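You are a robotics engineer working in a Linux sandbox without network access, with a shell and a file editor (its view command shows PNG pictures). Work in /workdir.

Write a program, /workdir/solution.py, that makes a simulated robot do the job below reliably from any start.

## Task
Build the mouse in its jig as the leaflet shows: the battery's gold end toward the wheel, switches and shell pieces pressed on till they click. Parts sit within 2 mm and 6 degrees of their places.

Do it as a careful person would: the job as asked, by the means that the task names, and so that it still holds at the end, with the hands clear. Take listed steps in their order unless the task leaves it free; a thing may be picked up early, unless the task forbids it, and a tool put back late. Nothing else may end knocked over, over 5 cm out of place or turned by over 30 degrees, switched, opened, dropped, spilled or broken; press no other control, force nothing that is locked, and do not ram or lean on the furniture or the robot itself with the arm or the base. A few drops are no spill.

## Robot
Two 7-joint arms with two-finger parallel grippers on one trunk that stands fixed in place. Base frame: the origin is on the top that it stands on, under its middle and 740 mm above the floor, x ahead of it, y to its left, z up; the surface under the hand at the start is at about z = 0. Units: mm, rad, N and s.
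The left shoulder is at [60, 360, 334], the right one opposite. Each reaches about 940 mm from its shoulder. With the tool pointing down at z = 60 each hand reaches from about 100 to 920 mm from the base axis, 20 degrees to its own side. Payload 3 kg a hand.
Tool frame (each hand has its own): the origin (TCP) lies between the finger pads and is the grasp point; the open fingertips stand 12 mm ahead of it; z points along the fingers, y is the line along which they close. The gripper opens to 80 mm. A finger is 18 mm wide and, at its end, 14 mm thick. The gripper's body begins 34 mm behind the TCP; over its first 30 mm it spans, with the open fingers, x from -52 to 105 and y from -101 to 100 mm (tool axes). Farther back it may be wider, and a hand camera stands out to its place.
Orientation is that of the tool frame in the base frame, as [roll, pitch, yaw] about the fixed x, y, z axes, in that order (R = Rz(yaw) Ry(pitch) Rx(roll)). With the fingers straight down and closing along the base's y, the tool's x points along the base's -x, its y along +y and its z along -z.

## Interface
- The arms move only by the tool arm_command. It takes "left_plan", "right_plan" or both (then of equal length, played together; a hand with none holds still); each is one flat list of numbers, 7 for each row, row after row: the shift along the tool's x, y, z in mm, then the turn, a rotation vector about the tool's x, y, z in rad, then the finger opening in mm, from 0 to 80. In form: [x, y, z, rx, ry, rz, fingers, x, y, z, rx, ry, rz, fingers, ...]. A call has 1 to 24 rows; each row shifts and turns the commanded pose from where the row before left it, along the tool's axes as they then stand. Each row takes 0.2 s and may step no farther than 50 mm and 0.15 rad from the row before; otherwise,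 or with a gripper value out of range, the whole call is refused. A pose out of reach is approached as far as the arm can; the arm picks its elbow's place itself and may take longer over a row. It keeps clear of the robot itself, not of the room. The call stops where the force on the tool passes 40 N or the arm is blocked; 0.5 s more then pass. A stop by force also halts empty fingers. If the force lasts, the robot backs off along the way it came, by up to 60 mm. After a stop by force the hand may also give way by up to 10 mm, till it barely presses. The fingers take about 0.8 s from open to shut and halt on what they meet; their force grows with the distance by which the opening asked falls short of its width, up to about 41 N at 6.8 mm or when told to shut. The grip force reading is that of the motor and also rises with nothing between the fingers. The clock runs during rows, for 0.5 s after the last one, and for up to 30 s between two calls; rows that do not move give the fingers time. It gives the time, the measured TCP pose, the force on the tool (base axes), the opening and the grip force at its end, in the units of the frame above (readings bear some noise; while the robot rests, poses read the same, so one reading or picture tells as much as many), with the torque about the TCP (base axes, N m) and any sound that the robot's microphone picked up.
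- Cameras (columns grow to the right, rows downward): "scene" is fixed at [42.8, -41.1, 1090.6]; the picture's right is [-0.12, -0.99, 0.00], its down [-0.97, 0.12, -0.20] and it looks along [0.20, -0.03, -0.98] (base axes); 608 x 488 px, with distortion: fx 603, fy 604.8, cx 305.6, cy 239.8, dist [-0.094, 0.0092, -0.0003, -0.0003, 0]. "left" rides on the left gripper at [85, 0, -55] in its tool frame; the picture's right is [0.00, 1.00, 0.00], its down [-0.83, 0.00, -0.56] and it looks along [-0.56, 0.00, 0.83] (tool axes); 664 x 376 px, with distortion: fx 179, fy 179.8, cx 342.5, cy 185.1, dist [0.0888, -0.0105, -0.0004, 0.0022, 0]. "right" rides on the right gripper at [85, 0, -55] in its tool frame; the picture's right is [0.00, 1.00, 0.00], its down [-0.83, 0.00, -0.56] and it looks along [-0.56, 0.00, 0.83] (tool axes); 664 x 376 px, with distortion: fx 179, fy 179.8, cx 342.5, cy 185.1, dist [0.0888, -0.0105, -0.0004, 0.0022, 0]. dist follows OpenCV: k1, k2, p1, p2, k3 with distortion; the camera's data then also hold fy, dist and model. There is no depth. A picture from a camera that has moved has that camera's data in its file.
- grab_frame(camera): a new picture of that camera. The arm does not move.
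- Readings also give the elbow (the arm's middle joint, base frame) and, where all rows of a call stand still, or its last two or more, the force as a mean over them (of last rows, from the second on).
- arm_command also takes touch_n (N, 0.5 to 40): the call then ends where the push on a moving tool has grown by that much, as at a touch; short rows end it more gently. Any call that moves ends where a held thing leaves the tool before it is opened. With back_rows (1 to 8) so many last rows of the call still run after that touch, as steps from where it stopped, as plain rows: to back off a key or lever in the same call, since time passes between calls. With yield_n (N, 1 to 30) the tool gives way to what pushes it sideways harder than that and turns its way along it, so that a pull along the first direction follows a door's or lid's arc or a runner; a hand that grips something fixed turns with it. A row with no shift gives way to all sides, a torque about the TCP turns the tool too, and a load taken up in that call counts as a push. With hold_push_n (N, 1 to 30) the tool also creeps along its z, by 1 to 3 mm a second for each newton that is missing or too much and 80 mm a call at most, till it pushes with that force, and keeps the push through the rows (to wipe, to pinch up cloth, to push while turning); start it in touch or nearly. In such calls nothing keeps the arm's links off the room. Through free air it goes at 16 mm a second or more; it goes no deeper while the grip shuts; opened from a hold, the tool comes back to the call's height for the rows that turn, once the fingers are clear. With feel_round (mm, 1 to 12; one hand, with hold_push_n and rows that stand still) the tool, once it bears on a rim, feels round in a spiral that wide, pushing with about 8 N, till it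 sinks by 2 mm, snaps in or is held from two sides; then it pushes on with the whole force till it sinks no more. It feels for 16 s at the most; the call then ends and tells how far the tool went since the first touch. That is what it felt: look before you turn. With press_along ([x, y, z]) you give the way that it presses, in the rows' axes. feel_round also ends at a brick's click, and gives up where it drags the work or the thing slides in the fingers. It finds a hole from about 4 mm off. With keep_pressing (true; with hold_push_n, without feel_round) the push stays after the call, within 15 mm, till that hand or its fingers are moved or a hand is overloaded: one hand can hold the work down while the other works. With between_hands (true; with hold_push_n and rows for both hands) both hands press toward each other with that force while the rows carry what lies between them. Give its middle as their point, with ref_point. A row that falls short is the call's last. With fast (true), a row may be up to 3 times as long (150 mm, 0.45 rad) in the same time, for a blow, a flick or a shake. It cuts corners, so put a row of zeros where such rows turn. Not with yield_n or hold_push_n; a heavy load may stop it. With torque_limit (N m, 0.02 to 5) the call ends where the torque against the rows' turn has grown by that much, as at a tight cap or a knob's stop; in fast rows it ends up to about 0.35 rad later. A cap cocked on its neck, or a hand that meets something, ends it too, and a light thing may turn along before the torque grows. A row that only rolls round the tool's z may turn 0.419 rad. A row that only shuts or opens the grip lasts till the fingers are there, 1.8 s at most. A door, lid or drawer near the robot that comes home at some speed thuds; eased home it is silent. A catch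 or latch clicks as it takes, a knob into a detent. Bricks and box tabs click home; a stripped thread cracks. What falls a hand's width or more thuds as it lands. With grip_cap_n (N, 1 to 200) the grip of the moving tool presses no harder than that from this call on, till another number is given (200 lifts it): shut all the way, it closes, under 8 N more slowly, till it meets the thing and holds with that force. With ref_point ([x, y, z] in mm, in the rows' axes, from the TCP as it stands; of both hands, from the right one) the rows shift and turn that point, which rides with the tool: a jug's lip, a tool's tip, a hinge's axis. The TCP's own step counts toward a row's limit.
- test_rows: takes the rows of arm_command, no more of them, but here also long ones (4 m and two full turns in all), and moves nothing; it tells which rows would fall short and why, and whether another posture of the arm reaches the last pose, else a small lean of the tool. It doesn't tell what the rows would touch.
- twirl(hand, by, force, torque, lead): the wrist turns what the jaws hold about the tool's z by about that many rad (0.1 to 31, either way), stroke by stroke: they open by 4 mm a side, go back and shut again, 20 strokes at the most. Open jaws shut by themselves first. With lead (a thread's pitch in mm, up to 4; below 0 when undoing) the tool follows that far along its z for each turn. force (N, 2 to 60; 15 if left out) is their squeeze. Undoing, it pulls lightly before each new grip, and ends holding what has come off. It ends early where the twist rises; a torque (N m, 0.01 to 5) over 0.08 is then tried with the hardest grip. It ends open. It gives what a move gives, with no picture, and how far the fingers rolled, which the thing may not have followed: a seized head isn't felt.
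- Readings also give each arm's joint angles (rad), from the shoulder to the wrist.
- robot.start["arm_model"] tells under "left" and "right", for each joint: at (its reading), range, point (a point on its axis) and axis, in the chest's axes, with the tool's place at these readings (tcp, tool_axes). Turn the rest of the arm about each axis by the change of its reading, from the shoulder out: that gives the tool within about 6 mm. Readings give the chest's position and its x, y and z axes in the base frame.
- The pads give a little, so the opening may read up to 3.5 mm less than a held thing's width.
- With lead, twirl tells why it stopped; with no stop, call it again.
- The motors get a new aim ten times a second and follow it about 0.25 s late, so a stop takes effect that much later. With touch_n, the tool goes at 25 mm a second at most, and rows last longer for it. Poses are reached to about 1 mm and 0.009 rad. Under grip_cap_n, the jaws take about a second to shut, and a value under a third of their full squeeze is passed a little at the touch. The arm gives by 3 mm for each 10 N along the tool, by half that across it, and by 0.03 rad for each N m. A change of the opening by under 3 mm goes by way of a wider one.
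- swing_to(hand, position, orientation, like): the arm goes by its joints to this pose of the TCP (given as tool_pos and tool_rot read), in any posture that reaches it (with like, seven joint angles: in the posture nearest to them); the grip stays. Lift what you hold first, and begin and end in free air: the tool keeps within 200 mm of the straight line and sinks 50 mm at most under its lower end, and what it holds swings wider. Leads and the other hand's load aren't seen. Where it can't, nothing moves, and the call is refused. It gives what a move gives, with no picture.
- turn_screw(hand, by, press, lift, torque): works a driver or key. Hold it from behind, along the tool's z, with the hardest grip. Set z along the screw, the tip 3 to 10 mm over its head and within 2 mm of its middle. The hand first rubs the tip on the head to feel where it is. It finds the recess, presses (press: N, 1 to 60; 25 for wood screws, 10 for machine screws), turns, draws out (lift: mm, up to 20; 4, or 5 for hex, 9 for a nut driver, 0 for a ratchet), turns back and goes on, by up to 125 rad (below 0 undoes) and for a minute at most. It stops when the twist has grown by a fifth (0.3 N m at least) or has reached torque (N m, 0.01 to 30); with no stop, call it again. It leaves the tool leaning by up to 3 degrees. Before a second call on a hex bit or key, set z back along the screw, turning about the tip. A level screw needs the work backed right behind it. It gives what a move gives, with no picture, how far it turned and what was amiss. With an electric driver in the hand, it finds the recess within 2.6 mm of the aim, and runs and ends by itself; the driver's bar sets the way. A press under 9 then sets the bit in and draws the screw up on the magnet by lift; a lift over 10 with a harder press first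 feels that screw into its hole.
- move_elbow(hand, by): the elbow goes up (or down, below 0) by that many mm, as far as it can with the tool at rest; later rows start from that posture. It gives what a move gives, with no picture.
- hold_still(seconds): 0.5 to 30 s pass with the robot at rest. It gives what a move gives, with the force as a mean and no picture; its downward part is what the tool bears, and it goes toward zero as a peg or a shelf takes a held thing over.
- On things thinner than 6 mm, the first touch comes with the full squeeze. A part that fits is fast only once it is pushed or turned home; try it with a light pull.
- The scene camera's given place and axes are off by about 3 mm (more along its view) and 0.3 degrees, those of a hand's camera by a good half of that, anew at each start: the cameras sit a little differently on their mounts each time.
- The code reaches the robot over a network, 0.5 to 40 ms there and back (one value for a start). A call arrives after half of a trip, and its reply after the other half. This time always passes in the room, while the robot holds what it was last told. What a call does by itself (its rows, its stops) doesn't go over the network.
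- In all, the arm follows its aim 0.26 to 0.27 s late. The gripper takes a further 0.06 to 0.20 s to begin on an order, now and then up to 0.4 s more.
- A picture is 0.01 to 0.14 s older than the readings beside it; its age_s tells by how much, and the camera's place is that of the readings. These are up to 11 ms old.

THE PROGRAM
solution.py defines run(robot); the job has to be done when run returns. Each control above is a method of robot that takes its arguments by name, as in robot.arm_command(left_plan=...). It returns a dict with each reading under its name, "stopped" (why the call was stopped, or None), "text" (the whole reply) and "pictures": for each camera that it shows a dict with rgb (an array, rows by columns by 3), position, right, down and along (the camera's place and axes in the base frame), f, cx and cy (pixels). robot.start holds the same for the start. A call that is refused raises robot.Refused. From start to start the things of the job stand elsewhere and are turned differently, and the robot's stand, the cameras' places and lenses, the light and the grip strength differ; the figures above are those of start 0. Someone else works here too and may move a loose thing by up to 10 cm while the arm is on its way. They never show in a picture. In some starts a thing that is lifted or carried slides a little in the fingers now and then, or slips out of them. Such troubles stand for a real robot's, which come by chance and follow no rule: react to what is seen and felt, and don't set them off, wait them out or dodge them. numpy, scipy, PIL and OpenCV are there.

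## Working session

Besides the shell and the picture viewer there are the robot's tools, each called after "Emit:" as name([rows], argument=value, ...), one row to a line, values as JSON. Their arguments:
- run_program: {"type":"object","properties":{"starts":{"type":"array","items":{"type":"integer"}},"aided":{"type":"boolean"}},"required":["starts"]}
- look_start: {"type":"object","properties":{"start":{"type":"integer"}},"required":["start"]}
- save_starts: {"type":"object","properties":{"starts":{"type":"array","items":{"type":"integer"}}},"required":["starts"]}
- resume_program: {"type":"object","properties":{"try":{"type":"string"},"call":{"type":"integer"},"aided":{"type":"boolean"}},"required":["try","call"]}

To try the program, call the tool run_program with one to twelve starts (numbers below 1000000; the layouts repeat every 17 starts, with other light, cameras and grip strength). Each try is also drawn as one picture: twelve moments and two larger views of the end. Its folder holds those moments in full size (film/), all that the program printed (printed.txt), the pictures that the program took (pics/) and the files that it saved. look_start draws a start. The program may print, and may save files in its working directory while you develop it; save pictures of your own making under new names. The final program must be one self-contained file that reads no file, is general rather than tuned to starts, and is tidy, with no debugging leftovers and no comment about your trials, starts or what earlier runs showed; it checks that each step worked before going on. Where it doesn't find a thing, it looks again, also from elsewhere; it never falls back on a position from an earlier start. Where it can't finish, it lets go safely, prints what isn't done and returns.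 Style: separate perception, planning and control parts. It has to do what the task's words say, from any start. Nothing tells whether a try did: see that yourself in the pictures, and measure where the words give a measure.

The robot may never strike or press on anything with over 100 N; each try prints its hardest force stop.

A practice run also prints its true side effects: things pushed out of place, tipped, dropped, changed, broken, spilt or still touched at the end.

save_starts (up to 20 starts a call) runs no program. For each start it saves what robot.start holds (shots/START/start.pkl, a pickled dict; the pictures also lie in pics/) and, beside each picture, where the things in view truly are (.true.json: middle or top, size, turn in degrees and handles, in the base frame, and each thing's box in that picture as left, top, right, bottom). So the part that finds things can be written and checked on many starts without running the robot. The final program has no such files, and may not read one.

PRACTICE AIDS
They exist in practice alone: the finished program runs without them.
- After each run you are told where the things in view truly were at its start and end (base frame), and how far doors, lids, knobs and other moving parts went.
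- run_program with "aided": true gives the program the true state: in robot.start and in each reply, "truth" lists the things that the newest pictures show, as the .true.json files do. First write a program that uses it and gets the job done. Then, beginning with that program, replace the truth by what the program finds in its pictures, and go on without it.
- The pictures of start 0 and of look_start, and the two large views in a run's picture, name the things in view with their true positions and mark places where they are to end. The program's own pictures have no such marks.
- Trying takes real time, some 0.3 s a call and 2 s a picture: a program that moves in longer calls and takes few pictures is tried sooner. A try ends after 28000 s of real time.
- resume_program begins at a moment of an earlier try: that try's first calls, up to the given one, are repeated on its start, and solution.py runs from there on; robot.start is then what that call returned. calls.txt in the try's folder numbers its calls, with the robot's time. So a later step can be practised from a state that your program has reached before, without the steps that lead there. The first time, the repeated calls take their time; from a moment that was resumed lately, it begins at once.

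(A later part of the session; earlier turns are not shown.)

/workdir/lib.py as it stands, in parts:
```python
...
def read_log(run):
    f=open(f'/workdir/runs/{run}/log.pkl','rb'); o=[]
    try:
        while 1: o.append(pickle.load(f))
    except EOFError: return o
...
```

```bash
cd /workdir && for f in runs/03[0-9]_*/out.txt; do awk -v f=${f:5:12} '/^[0-9]+ /{b=($2=="battery")} b&&/hover|poke|  base|!!|press/{ if($1=="base"){sub(/.*placed/,"P")}; printf "%s | ", $0; n=1} END{if(n)print " <"f}' $f; done | sed -E 's/ +/ /g; s/\[ /[/g; s/ \]/]/g; s/hover [0-9]+ //g; s/yaw.{3,8}tilt//g' | cut -c1-210
```

```text
 left [0.7 -19.03 9.21] [125.3 -125.3 -5.3] | poke [0.51 -0.01 5.] False 13.1 | P [0.39 -0.56 -0.15] [0.4 -0. -0.3] 1.09 true [0.3 -0.4 0.6]  2 | <030_start41/
 left [-1.05 -0.11 9.32] [123.5 123.2 5.5] | poke [-0.52 -0.26 5.39] False 12.8 | P [-0.46 -0.38 0.19] [-0.1 0. -0.6] 1.01 true [0.4 -0.2 0.2]  83 | <030_start42/
 left [-1.02 0.37 9.05] [-123.8 123.7 -6.4] | poke [-0.19 0.57 5.69] False 12.6 | P [-0.15 0.46 3.03] [7.6 -0. -0.2] 0.96 true [0. 0.1 -0.6]  19 | P [-0.17 0.33 3.03] [7.1 -0. 0.1] 0.95 true [0.1 -0. -0.6]  19 
 left [0.58 -0.37 9.44] [-125.5 -125.5 3.8] | poke [-0.07 0.08 5.04] False 13.1 | P [0.12 -0.17 3.41] [5.6 -0. -0.5] 1.03 true [0.8 -0. -1.]  16 | P [0.17 -0.12 3.44] [5.4 0. -0.2] 1.06 true [0.7 -0.2 -1.1]  16
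 left [-0.65 -0.04 9.67] [-125.5 125.5 -4.7] | poke [0.35 0.39 4.75] False 12.9 | P [0.51 -0.29 -0.27] [0.9 0. -0.1] 0.99 true [0.3 0. 0.7]  13 | <030_start46/
 right [1.12 0.41 10.01] [123.9 -123.9 -6.6] | poke [-0.01 0.46 5.52] False 12.9 | P [0.19 0.46 2.88] [7.7 -0. -0.2] 0.94 true [0.1 -0.4 -0.4]  151 | P [0.08 0.42 3.06] [7.2 -0. -0.2] 0.95 true [0.1 -0.4 -0.6] 
 left [-1.09 -0.26 9.7] [124. 124. 6.9] | poke [-0.36 -0.44 4.94] False 12.9 | P [0.05 -0.36 0.07] [-0. -0. 0.2] 1.09 true [0.1 -0.1 0.4]  16 | <030_start48/
 left [0.01 -13.08 9.48] [-127. 127. 0.5] | poke [0.18 -0.09 4.27] False 12.7 | poke [-0.12 0.61 4.17] False 12.7 | poke [0.38 -0.29 4.27] False 12.7 | poke [0.58 -0.09 4.17] False 12.7 | poke [-0.13 -0.39 4.37
 left [-0. 0.52 9.55] [126.7 126.7 -1.3] | poke [0.47 -0.46 4.29] False 13.0 | poke [0.07 -0.17 4.19] False 13.0 | poke [0.17 0.63 4.59] False 13.0 | poke [-0.23 0.13 4.49] False 13.0 | poke [0.57 -0.16 4.09] F
 left [-0.02 -0.2 9.25] [126.9 -126.9 0.8] | poke [-0.28 -0.39 4.59] False 12.5 | poke [-0.29 -0.09 4.49] False 12.5 | poke [-0.48 -0.39 4.69] False 12.5 | poke [0.41 0.02 4.49] False 12.5 | poke [0.5 0.42 4.59
 left [0.07 -0.34 8.98] [127.1 127.1 -0.4] | poke [-0.4 0.17 4.76] False 13.1 | poke [-0.2 0.07 4.86] False 13.1 | poke [0.1 -0.43 4.66] False 13.1 | poke [0.5 0.66 4.96] False 13.1 | poke [0.1 0.07 4.76] False
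 left [2.5 0.36 9.35] [119.3 -119.3 -15.7] | poke [0.36 -0.04 4.14] False 12.5 | poke [0.55 -0.74 4.14] False 12.5 | poke [0.06 -0.23 4.14] False 12.5 | poke [-0.83 0.68 4.04] False 12.5 | poke [0.17 0.56 3.94]
 right [-0.04 0.13 10.1] [127.2 -127.2 0.2] | poke [-0.35 0.23 3.53] False 12.8 | P [-0.05 0.16 0.06] [0.3 0. 0.2] 0.99 true [0. 0.2 0.4]  150 | <032_start64/
 left [-0. -0.08 9.56] [-127.3 -127.3 0.] | poke [-0.09 0.27 4.19] False 12.8 | poke [0.01 -0.43 4.19] False 12.7 | poke [0.31 -0.23 4.09] False 12.7 | poke [0.01 0.17 4.09] False 12.7 | poke [0.21 0.47 3.99] F
 left [0. -0.02 9.65] [127.2 127.2 -0.2] | poke [0.71 0.25 4.27] False 13.2 | P [-0.71 1.02 0.16] [0.3 -0. -0.5] 0.93 true [-0.5 -0. 0.3]  30 | P [-0.48 -0.67 0.03] [0.6 -0. 0.] 0.99 true [-0.1 -0.2 -0.6]  34 |
 left [0.01 -0.36 9.17] [-126.8 -126.8 -1.] | poke [0.52 -0.29 4.78] False 13.0 | P [0.42 -0.01 0.06] [0.2 0. -0.2] 1.0 true [-0.4 -0. 0.4]  11 | <033_start67/
 left [0.01 -0.13 9.45] [127.3 127.3 -0.] | poke [0.07 0.25 4.21] False 13.0 | P [-0.62 -0.26 -0.] [0.4 0. -0.3] 1.02 true [0.3 -0. -0.5]  11 | <033_start68/
 right [0. -0.1 9.24] [-127.2 -127.2 -0.2] | !! 299 it slid in the fingers | right [0.08 -0.47 11.27] [-126.3 -126.7 -1.7] | poke [0.1 -0.16 3.27] False 12.8 | P [0.17 -0.23 -0.25] [0. 0. 0.] 1.06 true [-0.1 -0
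!! 303 it slipped out of the fingers | left [0.01 0.2 9.35] [126.9 -126.9 0.8] | poke [-0.05 -0.18 4.6] False 13.0 | P [0.05 0.27 0.07] [0.7 -0. 0.] 1.08 true [-0.3 0. 0.4]  101 | <033_start71/
 left [-0. 0.23 9.76] [127.2 -127.2 0.2] | poke [-0.18 -0.31 3.97] False 12.8 | P [-0.38 -0.13 -0.4] [0.9 -0. 0.3] 1.05 true [-0.1 0.5 -0.2]  12 | <033_start72/
 left [-0.02 0.21 10.03] [-127.2 -127.2 -0.2] | poke [-0.06 0.01 4.02] False 13.1 | P [-0.51 -0.08 0.12] [0.3 0. -0.1] 0.95 true [-0.3 -0.2 0.3]  4 | <033_start73/
 left [-0.04 0.08 9.97] [127.2 127.2 -0.2] | poke [-0.35 0.74 3.99] False 13.3 | P [-0.53 0.39 0.1] [0.2 -0. -0.2] 1.03 true [0.3 0.3 0.4]  9 | <033_start74/
!! 269 the right arm stopped on its way: out of reach | !! 278 the left arm stopped on its way: out of reach | !! 285 the left arm stopped on its way: out of reach | !! 292 it is no longer where it was seen | r
 left [2.47 -0.16 9.19] [-119.4 -119.5 16.2] | poke [-0.2 -0.25 4.22] 2 0 12.8 | P [-0.23 -0.33 0.51] [0.4 -0. -0.] 0.98 true [-0.3 0.5 -0.1]  14 | <035_start100
 left [-0.03 0.42 9.31] [127.2 -127.2 0.2] | poke [0.9 -0.67 4.42] 2 0 12.9 | P [0.42 -0.17 -0.19] [0.8 -0. 0.2] 1.05 true [0.3 -0.4 -0.4]  34 | <035_start75/
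 left [-2.44 -0.29 8.98] [119.2 119. 15.2] | poke [0.92 -0.07 4.62] 2 0 13.2 | P [-0.34 0.73 0.04] [0.1 0. 0.] 1.01 true [0.2 -0.1 -0.6]  79 | <035_start76/
 left [-0. 0.24 9.65] [-127.2 127.2 0.3] | poke [-0.29 -0.29 4.45] 2 0 13.1 | P [-0.07 0.22 0.04] [0.2 0. 0.1] 1.09 true [0.3 -0. -0.7]  11 | <035_start77/
 left [0.03 -5.39 9.77] [127.1 127.1 -0.5] | poke [-0.12 0.33 3.89] 2 0 12.8 | P [-0.1 0.38 0.07] [0.3 -0. -0.] 1.02 true [-0.1 0.1 0.4]  11 | <035_start91/
 left [0.06 -5.52 -8.8] [-0.5 0.5 89.9] | poke [-0.22 0.25 4.77] 2 0 12.9 | P [-0.34 0.87 0.29] [0.5 -0. -0.] 0.97 true [0.1 0.3 -0.8]  169 | <035_start96/
 left [0.04 -5.42 9.19] [127.2 127.2 -0.] | poke [-0.14 -0.58 4.62] 2 0 12.6 | P [0.59 0.55 0.19] [0.3 0. 0.4] 0.96 true [-0.2 -0.1 -0.8]  11 | <038_start108
 right [0. 0.12 9.52] [127.3 127.3 -0.] | poke [-0.3 0.01 4.21] 2 0 13.0 | P [-0.01 0.2 -0.17] [0.3 -0. -0.4] 1.07 true [0. 0.3 0.6]  11 | <038_start83/
!! 292 it is no longer where it was seen | left [-0.01 -0.33 9.81] [-126.7 -126.7 -1.2] | poke [0.26 0.14 4.04] 2 0 12.7 | P [0.24 0.16 0.23] [0.3 0. -0.1] 0.95 true [-0.6 0. 0.2]  34 | <038_start84/
 left [-0.01 0.13 9.39] [127.1 127.1 -0.4] | poke [-0.19 -0.06 4.22] 2 0 12.8 | P [-0.5 0.38 0.36] [0.5 0. -0.6] 1.01 true [-0.5 0.6 0.]  12 | <038_start99/
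 left [0. 0.15 9.63] [-127.2 -127.2 -0.2] | poke [0.17 0.57 5.58] 2 0 13.2 | P [-0.18 0.77 3.02] [6.9 0. 0.] 0.93 true [-0.5 0.5 -0.6]  13 | P [-0.31 0.66 3.03] [7. -0. -0.] 1.04 true [-0.5 0.5 -0.6]  13 | pres
 left [-0.01 -0.14 9.68] [126.9 126.9 -0.8] | poke [-0.12 -0.18 4.17] 2 0 13.1 | P [0.02 0.14 0.31] [0.3 0. 0.2] 0.96 true [-0.7 -0.1 -0.9]  79 | <039_start110
 left [-2.56 -5.16 -9.51] [11.1 12.5 89.5] | poke [0.25 -0.05 4.5] 2 0 12.6 | P [-0.56 -0.27 0.25] [0.3 -0. -0.1] 0.94 true [-0.2 0.1 0.2]  174 | <039_start130
 right [-0.01 -0.31 9.47] [-127.2 -127.2 -0.1] | poke [-0.32 -0.05 4.24] 2 0 12.5 | P [-0.64 -0.33 -0.49] [-0. -0. -0.4] 1.09 true [-0.4 -0.2 0.9]  17 | <039_start94/
```

```bash
cd /workdir && cat > t31.py <<'E'
from drv import *
L=read_log(sys.argv[1]); last=None
for i,(n,kw,r,t) in enumerate(L,1):
    for x in r.get('truth') or []:
        if sys.argv[2] in x['name']:
            c=(tuple(x['centre']),x['yaw'],x.get('tilt'))
            if c!=last and i>int(sys.argv[3]): print(i,c)
            last=c
E
python t31.py 039_start102 battery 325 | head; grep -m1 calibrated runs/039_start102/out.txt; grep -n "in mouse" runs/039_start102/out.txt | head; cat src/26_survey.py
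```

```text
338 ((244.0, -86.0, 21.0), -90.0, 10)
339 ((244.0, -86.0, 24.0), -89.0, 13)
  calibrated left 47 [249.93 -84.93  12.01] [ -0.   0. -90.] [ 0.19 -0.39 -0.03] [-0.2  0.2 -0.1]
SHADE = 0.25
TABLE_EDGE = -55.0


def find_jig(picture):
    """The rough pose of the dark oval base on the brown board, or None."""
    grid = flat_grid((400, 0, -BOARD_LOW[2]), 450, 700, 0.5)
    rgb, seen = picture.sample(grid)
    tone = tones(cv2.GaussianBlur(rgb, (0, 0), 1)) - picture.cast
    dark, brown = (resemblance(tone, colour) * seen for colour in (DARK, BROWN))
    best = 0, None, None
    for heading in np.arange(0, np.pi, np.pi / 36):
        radius = np.linalg.norm(flat_grid(0, 90, 90, 0.5) @ turn(Z * heading) / (29, 57, 1), axis=2)
        inside, ring = np.float32(radius < 1), np.float32(np.abs(radius - 1.3) < 0.2)
        score = cv2.filter2D(dark, -1, inside / inside.sum()) * cv2.filter2D(brown, -1, ring / ring.sum()) ** 2
        if score.max() > best[0]:
            best = score.max(), grid.reshape(-1, 3)[score.argmax()], heading
    score, middle, heading = best
    if score < 0.55:
        return None
    jigs = [pose(turn(Z * (heading + flip + more)), middle) for flip in (0, np.pi) for more in np.arange(-20, 21) / 100]
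    points, votes = grid[::2, ::2, :], ((brown - 0.3) * seen)[::2, ::2]
    return max(jigs, key=lambda jig: votes[box_distance(apply(inverse(jig), points - Z), BOARD_LOW, BOARD_HIGH) < 0].sum())


def running_median(image, seen, length=25, step=6):
    """The median of what is seen over a long stretch of each row."""
    coarse, hidden = image[:, step // 2::step], ~seen[:, step // 2::step, None]
    coarse = np.where(hidden, np.float32(hidden.cumsum(1) % 2 * 18 - 9), coarse)
    return np.repeat(ndimage.median_filter(coarse, (1, length, 1), mode="mirror"), step, 1)


def oddness(tone, ground, seen):
    """How much the tones stand out from those of the ground; soft shadows and the ground's own edges count for little."""
    lowest, highest = cv2.erode(ground, disc(2)), cv2.dilate(ground, disc(2))
    change = tone - np.clip(tone, lowest, highest)
    change *= seen[..., None] & (np.abs(change) < 5)
    light, tint = change[..., 0], np.linalg.norm(change[..., 1:], axis=-1)
    sharp = np.sqrt(cv2.GaussianBlur(np.square(light - cv2.GaussianBlur(light, (0, 0), 2.5)), (0, 0), 1.2))
    even = cv2.dilate((highest - lowest)[..., 0], disc(2)) < 0.3
    return np.maximum(np.hypot(light - np.clip(light, -SHADE, 0), 2.5 * tint), np.minimum(3.5 * sharp, 0.25) * even)


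def disc(radius):
    return cv2.getStructuringElement(cv2.MORPH_ELLIPSE, (2 * radius + 1,) * 2)


def crosses_boxes(start, ends, boxes):
    """Whether the straight ways from one point to many pass through any of the boxes."""
    shares = (boxes - start) / (ends - start + 1e-9)[..., None, None, :]
    return (np.maximum(shares.min(-2).max(-1), 0) < np.minimum(shares.max(-2).min(-1), 1)).any(-1)


def usual_weight(kind):
    """How much such a part usually stands out, summed over its area."""
    return 1.2 * kind.shape.radius ** 1.7


def has_colours(picture, place, kind):
    view = View(picture, place, 13)
    return np.max([view.resemblance(colour) for colour in kind.colours], 0).sum() / view.scale ** 2 > 0.35 * usual_weight(kind)


def merit(find):
    return find.evidence * (1 - 0.4 / find.quality) if find else 0


@dataclass(eq=False)
class Spot:
    """A patch that stands out from the ground: its points on the map, their tones, and how much each stands out."""
    camera: np.ndarray
    points: np.ndarray
    tones: np.ndarray
    weights: np.ndarray

    @property
    def weight(self):
        return self.weights.sum()

    def distance(self, point):
        return min(np.linalg.norm(self.points - point, axis=1).min(), np.linalg.norm(self.points.mean(0) - point))

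    def share_of(self, kind):
        return self.weights * np.maximum(np.max([resemblance(self.tones, c) for c in kind.colours], 0), 0.6 * (kind is WEIGHT))

    def promise(self, kind):
        """From 0 to 1: whether enough of the patch, and not far too much, has the colours of such a part."""
        usual = usual_weight(kind)
        return min(self.share_of(kind).sum() / usual, 1) * min(6 * usual / self.weight, 1) ** 0.3

    def place(self, kind, level):
        """Where on the ground such a part would lie."""
        weights = self.share_of(kind) + 1e-6
        some = self.points[::1 + len(self.points) // 200]
        near = np.linalg.norm(some[:, None] - self.points, axis=2) < 1.5 * kind.shape.radius
        middle = np.average(self.points, 0, weights * near[(near @ weights).argmax()])
        middle += (self.camera - middle) * (level + 0.4 * kind.shape.radius - middle[2]) / (self.camera[2] - middle[2])
        return np.r_[middle[:2], level]


class GroundMap:
    """A picture laid flat at the board's height, a millimetre to the pixel, with what stands out in it."""

    def __init__(self, picture, bench):
        self.bench, self.camera = bench, picture.pose[:3, 3]
        half = 6 * int(0.24 * self.camera[2])
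        self.frame = bench.jig @ pose(None, (apply(inverse(bench.jig), self.camera) - half) * (1, 1, 0))
        self.grid = apply(self.frame, np.dstack([*np.meshgrid(*[np.arange(2 * half)] * 2), np.zeros((2 * half,) * 2)]))
        rgb, seen = picture.sample(self.grid)
        coarse = self.grid[3::6, 3::6]
        rays = coarse[:, :, None] + (self.camera - coarse)[:, :, None] * np.linspace(-0.06, 0.9, 13)[:, None]
        hidden = (bench.room.distance(rays) < 5).any(2) | (coarse[..., 0] < TABLE_EDGE)
        for opening, at in picture.hands.values():
            boxes = hand_boxes(opening)[:-CAMERA_BOXES] + np.array([(-2,), (2,)])
            hidden |= crosses_boxes(apply(inverse(at), self.camera), apply(inverse(at), coarse), boxes)
        seen &= cv2.resize(np.float32(hidden), seen.shape) < 0.3
        self.tone = tones(cv2.GaussianBlur(rgb, (0, 0), 0.7)) - picture.cast
        bare = seen & ~self.covered(bench.things(), 0)
        grounds = running_median(self.tone, bare), running_median(self.tone.swapaxes(0, 1), bare.T).swapaxes(0, 1)
        self.oddness = np.minimum(*(oddness(self.tone, ground, seen) for ground in grounds))
        self.seen = seen & (unit(self.camera - self.grid)[..., 2] > 0.57)

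    def pixels(self, points):
        flat = self.camera + (points - self.camera) * (self.camera[2] - self.frame[2, 3]) / (self.camera[2] - points[..., 2:])
        return tuple(np.clip(np.round(apply(inverse(self.frame), flat)[..., 1::-1]), 0, len(self.grid) - 1).astype(int).T)

    def covered(self, things, margin):
        mask = np.zeros(self.grid.shape[:2], np.uint8)
        for shape, at in things:
            mask[self.pixels(apply(at, shape.skin))] = 1
        return cv2.dilate(mask, disc(1 + margin)) > 0

    def shows(self, points, margin=10):
        return cv2.erode(np.uint8(self.seen), disc(margin))[self.pixels(points)] > 0

    def spots(self):
        """The patches that none of the known things explains."""
        oddness = self.oddness * (self.seen & ~self.covered(self.bench.things(), 3))
        mask = cv2.morphologyEx(np.uint8(oddness > 0.16), cv2.MORPH_OPEN, np.ones((2, 2)))
        labels, found = ndimage.label(cv2.dilate(mask, disc(2)))[0] * mask, []
        for pixels in ndimage.value_indices(labels, ignore_value=0).values():
            points = self.grid[pixels]
            at_corner = (np.abs(apply(inverse(self.bench.jig), points.mean(0)) - (BOARD_LOW, BOARD_HIGH)).min(0) < 20).all()
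            found.append(Spot(self.camera, points, self.tone[pixels], np.minimum(oddness[pixels] - 0.12, 0.6) / (1 + 9 * at_corner)))
        return [spot for spot in found if spot.weight > 7]

    def spot_at(self, place):
        """The strongest spot close to a place, or None."""
        middle = self.grid[self.pixels(place)]
        near = [spot for spot in self.spots() if spot.distance(middle) < 25]
        return max(near, key=lambda spot: spot.weight, default=None)

    def accounts_for(self, find, spot):
        """Whether the part, lying as found, would make the spot or a fair share of it."""
        made = spot.weights @ self.covered([(find.kind.shape, find.pose)], 2)[self.pixels(spot.points)]
        return made > 0.3 * min(spot.weight, usual_weight(find.kind))

    def identify(self, spot, pictures, kinds, sought, any_way):
        """The part that best explains a spot in pictures from several sides, or None. The sought kind may be fainter."""
        finds = []
        for kind in (kind for kind in kinds if spot.promise(kind) > (0.1 if any_way else 0.04)):
            reach = 8 + 0.5 * kind.shape.radius
            around = spot.place(kind, self.frame[2, 3]) + lattice(reach, reach, reach, 0)
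            for level in np.unique(self.bench.level(around).round(1))[:1 if any_way else 2]:
                finds.append(find_lying(kind, pictures, spot.place(kind, level), reach, self.bench.scenery(), any_way))
        finds = [find for find in finds if find.quality > 0.4 and self.accounts_for(find, spot) and self.bench.is_possible(find)]
        finds = [find for find in finds if find.quality > 0.7 or merit(find) > (3 if find.kind is sought else 10)]
        return max(finds, key=lambda find: merit(find) * (1.3 if find.kind is sought else 1), default=None)


class Hunt:
    """The state of one search over the table: what has been seen and which places have been examined."""

    def __init__(self, bench, start, half_width, reach):
        self.bench, self.start = bench, start
        points = apply(bench.jig, flat_grid((0, -50, 0), half_width, 280, 0.05).reshape(-1, 3))
        points[:, 2] = bench.level(points)
        points = points[np.linalg.norm(points - start, axis=1) < reach]
        self.unseen = points[(points[:, 0] > -10) & (bench.room.distance(points + 5 * Z) > 5)]
        self.maps, self.examined = [], []

    def add(self, ground, target):
        self.maps.append(ground)
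        self.unseen = self.unseen[~ground.shows(self.unseen)]
        self.give_up(target)

    def give_up(self, target):
        self.unseen = self.unseen[np.linalg.norm(self.unseen - target, axis=1) > 50]

    def next_target(self):
        """Where a picture would show most of what is unseen, preferably near the start; None when all is seen."""
        if len(self.unseen) < 5:
            return None
        gain = cKDTree(self.unseen).query_ball_point(self.unseen, 110, return_length=True)
        return self.unseen[(gain / (80 + np.linalg.norm(self.unseen - self.start, axis=1))).argmax()]

    def best_lead(self, kinds):
        """How promising (0 to 2) the best spot not yet examined is for these kinds, and its place."""
        leads = [(min(spot.weight / 60, 1) + max(map(spot.promise, kinds)), spot) for ground in self.maps for spot in ground.spots()
                 if all(spot.distance(ground.grid[ground.pixels(place)]) > 10 for place in self.examined)]
        if not leads:
            return 0, None
        value, spot = max(leads, key=lambda lead: lead[0] + 1e-5 * lead[1].weight)
        kind = max(KINDS, key=lambda kind: spot.promise(kind) * kind.shape.radius)
        return value, spot.place(kind, self.bench.level(spot.points.mean(0))) + 0.4 * kind.shape.radius * Z
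```

```bash
cd /workdir && head -24 runs/039_start102/out.txt | cut -c1-150; ls runs/039_start102; ls shots | head -30
```

```text
  calibrated left 47 [249.93 -84.93  12.01] [ -0.   0. -90.] [ 0.19 -0.39 -0.03] [-0.2  0.2 -0.1]
  calibrated right 44 [249.94 -85.04  12.01] [ -0.   0. -90.] [-1.6   1.24 -1.44] [-0.2 -0.1  0.1]
  examined 54 [386. -58.  22.] 624 2 False ('battery', array([386.8, -57.8,  19. ]), 0.96)
  examined 63 [354.  28.  17.] 1202 3 False ('weight', array([354.4,  26.4,  17. ]), 0.73)
  examined 63 [354.  28.  17.] 1003 3 True ('left button', array([341.3,  38.1,  23. ]), 0.94)
  examined 70 [ 300. -159.   16.] 83 2 False ('switch', array([ 300.2, -158.1,   16.8]), 1.04)
  examined 76 [ 402. -172.   23.] 898 2 False ('circuit board', array([ 414.6, -175.8,   21.4]), 1.08)
  examined 82 [ 367. -122.   17.] 116 2 False ('weight', array([ 361.1, -124.2,   18.4]), 1.04)
  examined 88 [303.  14.  17.] 116 2 False ('weight', array([310.8,  14. ,  18.6]), 1.14)
  examined 88 [303.  14.  17.] 13 2 False None
  examined 97 [103. 141.  17.] 1395 2 False ('palm cover', array([109.7, 141.1,  19. ]), 1.05)
  examined 103 [265. 168.  16.] 82 2 False ('switch', array([263.8, 168. ,  16.8]), 0.95)
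  examined 109 [142.  35.  16.] 56 2 False ('lens', array([142. ,  33. ,  19.9]), 1.04)
  REFUSED 114 swing_to left [ 309.18 -315.98  133.53]
  examined 117 [ 323. -325.   19.] 176 2 False ('speed key', array([ 318.6, -324.5,   15.7]), 1.05)
  examined 123 [ 265. -381.   17.] 157 2 False ('nose strip', array([ 265.1, -381.7,   16.4]), 0.98)
  examined 129 [ 126. -252.    5.] 48 2 False ('right button', array([ 119.1, -234.7,    8.2]), 0.98)
129 lens  [981s cpu 193s 747M]
  again 1.0 0.19 cost 3.8
  grasp left [ 0.14 -0.19  0.17] [ 0.2 -0.   0. ] width 4.0 of 4.8 [-0.3 -0.5  0.7] 0
  held 1 [0.02 0.17 0.02] [-0.5  0.1  0.2] 17 0.58 4.0
  hover 140 left [ 2.71 -0.01 23.44] [  -0. -165.   -0.]
  held 1 [0.08 0.17 0.07] [-0.7  0.2  0.3] 22 0.78 4.0
   poke [ 1.1   0.37 -0.05] 0 0 4.0
cam
fit
log.pkl
out.txt
pics
printed.txt
solution.py
start.pkl
state_129.pkl
state_151.pkl
state_173.pkl
state_198.pkl
state_208.pkl
state_236.pkl
state_269.pkl
state_331.pkl
state_340.pkl
0
1
10
11
12
13
14
15
16
17
18
19
2
20
21
22
23
24
25
26
27
28
29
3
30
31
32
33
34
35
```

```bash
cd /workdir && cat src/22_calib.py src/24_fit.py
```

```text
def small_motion(six):
    return pose(turn(six[3:]), six[:3])


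def flat_grid(centre, half_width, half_length, scale):
    xs, ys = (np.arange(-int(half * scale), int(half * scale) + 1) / scale for half in (half_width, half_length))
    return np.dstack([*np.meshgrid(xs, ys), np.zeros((len(ys), len(xs)))]) + centre


def find_pin(picture, guess, reach=8, scale=5):
    """The middle of the pale top of a jig pin near `guess`, or None."""
    grid = flat_grid(guess, reach + PIN_RADIUS + 2, reach + PIN_RADIUS + 2, scale)
    rgb, seen = picture.sample(grid)
    rim = np.linalg.norm(flat_grid(0, PIN_RADIUS + 1.6, PIN_RADIUS + 1.6, scale), axis=2) - PIN_RADIUS
    kernel = -rim * np.exp(-(rim / 0.6) ** 2)
    kernel /= np.where(kernel > 0, kernel[kernel > 0].sum(), -kernel[kernel < 0].sum())
    paleness = cv2.GaussianBlur(rgb @ np.float32([-0.6, 0.3, 1.3]), (0, 0), 1.2)
    response = cv2.matchTemplate(paleness, kernel.astype(np.float32), cv2.TM_CCORR)
    column, row = np.add(cv2.minMaxLoc(response[1:-1, 1:-1])[3], 1)
    size = len(kernel)
    if response[row, column] < 12 or not seen[row:row + size, column:column + size].all():
        return None
    lines = response[row, column - 1:column + 2], response[row - 1:row + 2, column]
    nudge = [np.clip((c - a) / (2 * (2 * b - a - c) + 1e-9), -0.5, 0.5) / scale for a, b, c in lines]
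    return grid[row + size // 2, column + size // 2] + (*nudge, 0)


class HandCamera:
    """Where a hand's camera truly sits, and how its stated place errs."""

    def __init__(self):
        self.error = np.eye(4)
        self.bias = np.zeros(6)

    @property
    def mount(self):
        return CAMERA_MOUNT @ self.error

    def unbiased(self, data):
        """The place of the camera's mount, from both its stated place and the reading of the tool's pose."""
        stated = stated_pose(data)
        return halfway(pose(turn(-self.bias[3:]) @ stated[:3, :3], stated[:3, 3] - self.bias[:3]), data["tool"] @ CAMERA_MOUNT)

    def picture(self, data):
        picture, side = Picture(data, self.unbiased(data) @ self.error), data["side"]
        picture.hands[side] = picture.hands[side][0], picture.pose @ inverse(self.mount)
        return picture

    def calibrate(self, shots, jig):
        """Learns the errors from pictures of the jig's pins; gives the jig's pose and how many sightings agree."""
        self.bias = np.mean([np.r_[difference(stated_pose(data), data["tool"] @ CAMERA_MOUNT)] for data in shots], 0)
        state, sightings = np.zeros(12), []
        stiffness = np.repeat([0.02, 10, 0.01, 3, 1000, 1], [3, 3, 2, 1, 2, 1])

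        def misses(values):
            error, pins = small_motion(values[:6]), apply(jig @ small_motion(values[6:]), PINS)
            return np.array([100 * (unit(apply(inverse(camera @ error), pins[i])) - ray)
                             for camera, i, ray in sightings])

        for reach in (9, 3):
            self.error, sightings = small_motion(state[:6]), []
            for data in shots:
                picture = self.picture(data)
                for i, guess in enumerate(apply(jig @ small_motion(state[6:]), PINS)):
                    pin = find_pin(picture, guess, reach) if np.linalg.norm(guess - picture.pose[:3, 3]) < 230 else None
                    if pin is not None:
                        sightings.append((self.unbiased(data), i, unit(apply(inverse(picture.pose), pin))))
            if len(sightings) < 8:
                return jig, 0
            for scale in (1.5, 0.15):
                state = least_squares(lambda values: np.r_[misses(values).ravel(), values * stiffness], state,
                                      loss="cauchy", f_scale=scale, x_scale="jac").x
        self.error = small_motion(state[:6])
        return jig @ small_motion(state[6:]), int((np.linalg.norm(misses(state), axis=1) < 0.35).sum())
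def sphere_points(count):
    z = np.linspace(1, -1, 2 * count + 1)[1::2]
    angles = np.arange(count) * np.pi * (3 - np.sqrt(5))
    return np.c_[np.sqrt(1 - z * z) * np.cos(angles), np.sqrt(1 - z * z) * np.sin(angles), z]


ASPECTS = sphere_points(260)
EDGE_DIRECTIONS = 16
CHANCE = 0.08
GLOW = 0.5


@functools.cache
def template(shape, aspect, count=72):
    """Points spread over the edges that show from one side, the edges' directions there, and their length."""
    side = ASPECTS[aspect]
    lens = Lens(shape.centre + 115 * side, shape.centre, 1.2 * shape.radius + 2, 3.0, np.cross(side, Z + 0.01))
    outline = lens.outline(shape, np.eye(4))
    total = np.cumsum(outline.lengths * np.where(outline.crease, 0.4, 1))
    chosen = np.searchsorted(total, (np.arange(count) + 0.5) * total[-1] / count)
    tangents = unit(np.diff(shape.vertices[outline.ends[chosen]], axis=1)[:, 0])
    sense = ((tangents @ lens.pose[:3, :2])[:, ::-1] * (1, -1) * outline.across[chosen]).sum(1)
    return outline.points[chosen], tangents * np.where(sense < 0, -1, 1)[:, None], total[-1]


def edge_maps(view, kind, slack):
    """For each outward direction, how well an edge of the part would suit each pixel."""
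    angles = np.arange(EDGE_DIRECTIONS) * 2 * np.pi / EDGE_DIRECTIONS
    likeness, (gx, gy), maps = view.likeness(kind), view.gradient, []
    disc = cv2.getStructuringElement(cv2.MORPH_ELLIPSE, (2 * max(1, round(slack * view.scale)) + 1,) * 2)
    for c, s in zip(np.cos(angles).tolist(), np.sin(angles).tolist()):
        strength, parallel = edge_measures(gx, gy, c, s)
        inside = cv2.warpAffine(likeness, np.array([(1, 0, c * view.inset), (0, 1, s * view.inset)]), likeness.shape)
        merit = cv2.blur(cv2.dilate(strength * parallel * inside, disc), (3, 3))
        maps.append(np.where(view.blind, 2 * CHANCE, merit))
    return np.array(maps, np.float32)


def search(kind, views, poses, shifts, slack, keep):
    """The few best among all the poses, each tried with all the shifts."""
    shape, poses = kind.shape, np.asarray(poses)
    centres = poses[:, :3, :3] @ shape.centre + poses[:, :3, 3]
    scores = np.zeros((len(poses), len(shifts)), np.float32)
    for view in views:
        offsets = np.round(view.project(centres.mean(0) + shifts) - view.project(centres.mean(0))).astype(np.int32)
        border = int(np.abs(offsets).max()) + 1
        maps = np.pad(edge_maps(view, kind, slack), ((0, 0), (border, border), (border, border)), constant_values=CHANCE)
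        size = maps.shape[1]
        aspects = (np.einsum("ni,nij->nj", view.pose[:3, 3] - centres, poses[:, :3, :3]) @ ASPECTS.T).argmax(1)
        for aspect in np.unique(aspects):
            points, tangents, length = template(shape, aspect)
            group = np.flatnonzero(aspects == aspect)
            pixels, further = (view.project(apply_each(poses[group], p)) for p in (points, points + 0.1 * tangents))
            outward = np.arctan2(*np.moveaxis((further - pixels) * (-1, 1), -1, 0))
            layers = np.round(outward * EDGE_DIRECTIONS / (2 * np.pi)).astype(int) % EDGE_DIRECTIONS
            places = (np.clip(np.round(pixels), 0, view.size - 1).astype(int) + border) @ (1, size) + layers * size ** 2
            for i, place in zip(group, places):
                scores[i] += length * (maps.take(place[:, None] + offsets @ (1, size)).mean(0) - 2 * CHANCE)
    found = []
    for i in np.argsort(-scores.max(1))[:12 * keep]:
        at = shifted(poses[i], shifts[scores[i].argmax()])
        if len(found) < keep and not any(mismatch(kind, at, other) < 2.5 * slack for other in found):
            found.append(at)
    return found


def twin_nearest(kind, at, target):
    """Of the poses that look like `at`, the one nearest to the target."""
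    twins = at @ np.array(kind.symmetries)
    at = twins[np.einsum("nij,ij->n", twins[:, :3, :3], target[:3, :3]).argmax()]
    if kind.round_about is not None:
        at = at @ pose(turn(kind.round_about * turn_vector(at[:3, :3].T @ target[:3, :3])))
    return at


def mismatch(kind, a, b):
    """How far apart the part's farthest points are in two poses."""
    vertices = kind.shape.vertices
    return np.linalg.norm(apply(twin_nearest(kind, a, b), vertices) - apply(b, vertices), axis=1).max()


LOOSE = np.array([5, 5, 5, 0.3, 0.3, 0.3])
TIGHT = LOOSE / 25
RESTING = LOOSE * (1, 1, 0.04, 0.01, 0.01, 1)


def refine(shape, views, at, reaches=(1.5, 1.0, 0.7, 0.5, 0.5), leeway=LOOSE, expected=None):
    """Moves the pose till the shape's edges lie on those in the views; `leeway` ties it to the expected pose."""
    expected = at if expected is None else expected
    for reach in reaches:
        centre = apply(at, shape.centre)
        stiffness = np.diag(0.05 / np.square(leeway))
        pull = stiffness @ np.r_[apply(expected, shape.centre) - centre, difference(expected, at)[1]]
        for view in views:
            outline = view.outline(shape, at)
            if not len(outline.points):
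                continue
            misses, weights = view.match(outline, reach)
            weights = weights / (1 + (misses / (0.4 * reach)) ** 2) * min(view.sharpness / 2, 1) ** 2
            points = apply(at, outline.points)
            local = apply(inverse(view.pose), points)
            normals = np.c_[outline.across, -(outline.across * local[:, :2]).sum(1) / local[:, 2]]
            normals = normals * (view.focal / view.scale / local[:, 2:]) @ view.pose[:3, :3].T
            jacobian = np.c_[normals, np.cross(points - centre, normals)]
            stiffness += jacobian.T @ (jacobian * weights[:, None])
            pull += jacobian.T @ (weights * misses)
        step = np.linalg.solve(stiffness, pull)
        at = shifted(turned_about(at, step[3:], centre), step[:3])
    return at


@dataclass(eq=False)
class Find:
    """A part's pose as seen. `evidence` grows with the length of edge it explains; `quality` is near 1 for a true one."""
    kind: Kind
    pose: np.ndarray
    evidence: float = 0.0
    quality: float = 0.0
    sure: bool = False
    steady: bool = False
    misses: int = 0

    @property
    def centre(self):
        return apply(self.pose, self.kind.shape.centre)

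    @property
    def marks(self):
        return apply(self.pose, thinned(self.kind.shape.skin, self.kind.shape.radius / 1.5))


def drift(a, b, camera):
    """How far apart two finds of one part look to a camera."""
    rays = [unit(apply(find.pose, find.kind.shape.vertices) - camera[:3, 3]) for find in (a, b)]
    return np.linalg.norm(rays[0] - rays[1], axis=1).mean() * np.linalg.norm(a.centre - camera[:3, 3])


def judge(kind, views, at):
    evidence = length = 0
    for view in views:
        outline = view.outline(kind.shape, at)
        if not len(outline.points):
            continue
        likeness = view.likeness(kind)
        strength, parallel = view.edge_strength(outline, np.array([-0.25, 0, 0.25]))
        inside = lookup(likeness, outline.pixels - outline.across * view.inset)
        weights = outline.lengths * np.where(outline.crease, 0.4, 1) * lookup(view.seen, outline.pixels)
        evidence += weights @ ((strength * parallel).max(1) * inside - CHANCE)
        colours = np.r_[kind.shape.colours, -1][outline.faces]
        for colour in np.unique(kind.shape.colours):
            body = cv2.erode(np.float32(colours == colour), np.ones((5, 5))) * view.seen
            evidence -= 0.1 * (1 - kind.mirrors) ** 2 * (body * (1 - view.resemblance(colour))).sum() / view.scale ** 2
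        length += weights.sum()
    return Find(kind, at, evidence / len(views), evidence / (length + 10) / kind.clarity)


def best_fit(kind, views, guesses, leeway=LOOSE, expected=None):
    finds = [judge(kind, views, refine(kind.shape, views, at, (1.6, 1.0, 0.7), leeway)) for at in guesses]
    finds = sorted(finds, key=lambda find: -find.evidence)[:2]
    finds = [judge(kind, views, refine(kind.shape, views, find.pose, (1.0, 0.7, 0.5, 0.5), leeway, expected))
             for find in finds]
    return max(finds, key=lambda find: find.evidence)


def views_of(pictures, centre, radius, holder=None, things=()):
    """Views of a point, given in the base frame or in the holder's tool frame, with what hides it."""
    views = []
    for picture in pictures:
        frame = picture.hands[holder][1] if holder else np.eye(4)
        view = View(picture, centre, radius, frame, GLOW if holder else 0)
        for shape, at in [*((hand_shape(opening), at) for opening, at in picture.hands.values()), *things]:
            view.hide_behind(shape, inverse(frame) @ at)
        views.append(view)
    return views


def lattice(step, *reaches):
    """Points within an ellipsoid round the origin."""
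    axes = [np.arange(-int(reach / step), int(reach / step) + 1) * step for reach in reaches]
    points = np.stack(np.meshgrid(*axes), -1).reshape(-1, 3)
    return points[np.linalg.norm(points / np.maximum(reaches, 1e-6), axis=1) < 1.05]


def distinct_ups(kind, ups):
    """Leaves out the directions that the part's symmetry makes alike."""
    kept = []
    for up in ups:
        if kind.round_about is not None:
            along = up @ kind.round_about
            up = along * kind.round_about + np.sqrt(max(1 - along ** 2, 0)) * (X if kind.round_about[2] else Z)
        if all((np.array(kind.symmetries)[:, :3, :3] @ up @ other).max() < 0.99 for other in kept):
            kept.append(up)
    return kept


def lying(kind, up, heading, ground):
    """The pose in which the part rests over a point on the ground, with its direction `up` pointing up."""
    rotation = turn(Z * heading) @ tool_axes(up, Y if abs(up[1]) < 0.9 else X).T
    lowest = (kind.shape.vertices @ up).min()
    return pose(rotation, ground - rotation @ kind.shape.centre * (1, 1, 0) - lowest * Z)


def find_lying(kind, pictures, ground, reach, things, any_way=False):
    """The part's pose near a point on the ground: at rest there, or else leaning in any way."""
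    views = views_of(pictures, ground + Z * 0.45 * kind.shape.radius, 1.25 * kind.shape.radius + reach, things=things)
    slack = max(0.6, kind.shape.radius / 25)
    ups = distinct_ups(kind, ASPECTS if any_way else kind.rests + kind.shape.rests)
    poses = [lying(kind, up, heading, ground) for up in ups for heading in np.arange(0, 2 * np.pi, np.pi / 20)]
    shifts = lattice(1.6 * slack, reach, reach, 0)
    if any_way:
        shifts = lattice(2 * slack, reach, reach, 9)
        shifts = shifts[shifts[:, 2] > -3]
    return best_fit(kind, views, search(kind, views, poses, shifts, slack, 14 if any_way else 6),
                    LOOSE if any_way else LOOSE * (1, 1, 0.1, 0.3, 0.3, 1))


def find_near(kind, pictures, expected, things, holder=None, reach=(4, 4, 4), sway=(0.2, 0.2, 0.2), leeway=LOOSE,
              fine=False):
    """The part's pose near the expected one, in the base frame or in the holder's tool frame."""
    centre = apply(expected, kind.shape.centre)
    views = views_of(pictures, centre, 1.15 * kind.shape.radius + max(reach), holder, things)
    slack, twist_step = (0.7, 0.015) if fine else (max(0.6, kind.shape.radius / 30), 0.1)
    poses = [turned_about(expected, twist, centre) for twist in lattice(twist_step, *sway)]
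    guesses = search(kind, views, poses, lattice(1.6 * slack, *reach), slack, 4)
    find = best_fit(kind, views, [expected] + guesses, leeway, expected)
    find.pose = twin_nearest(kind, find.pose, expected)
    return find
```

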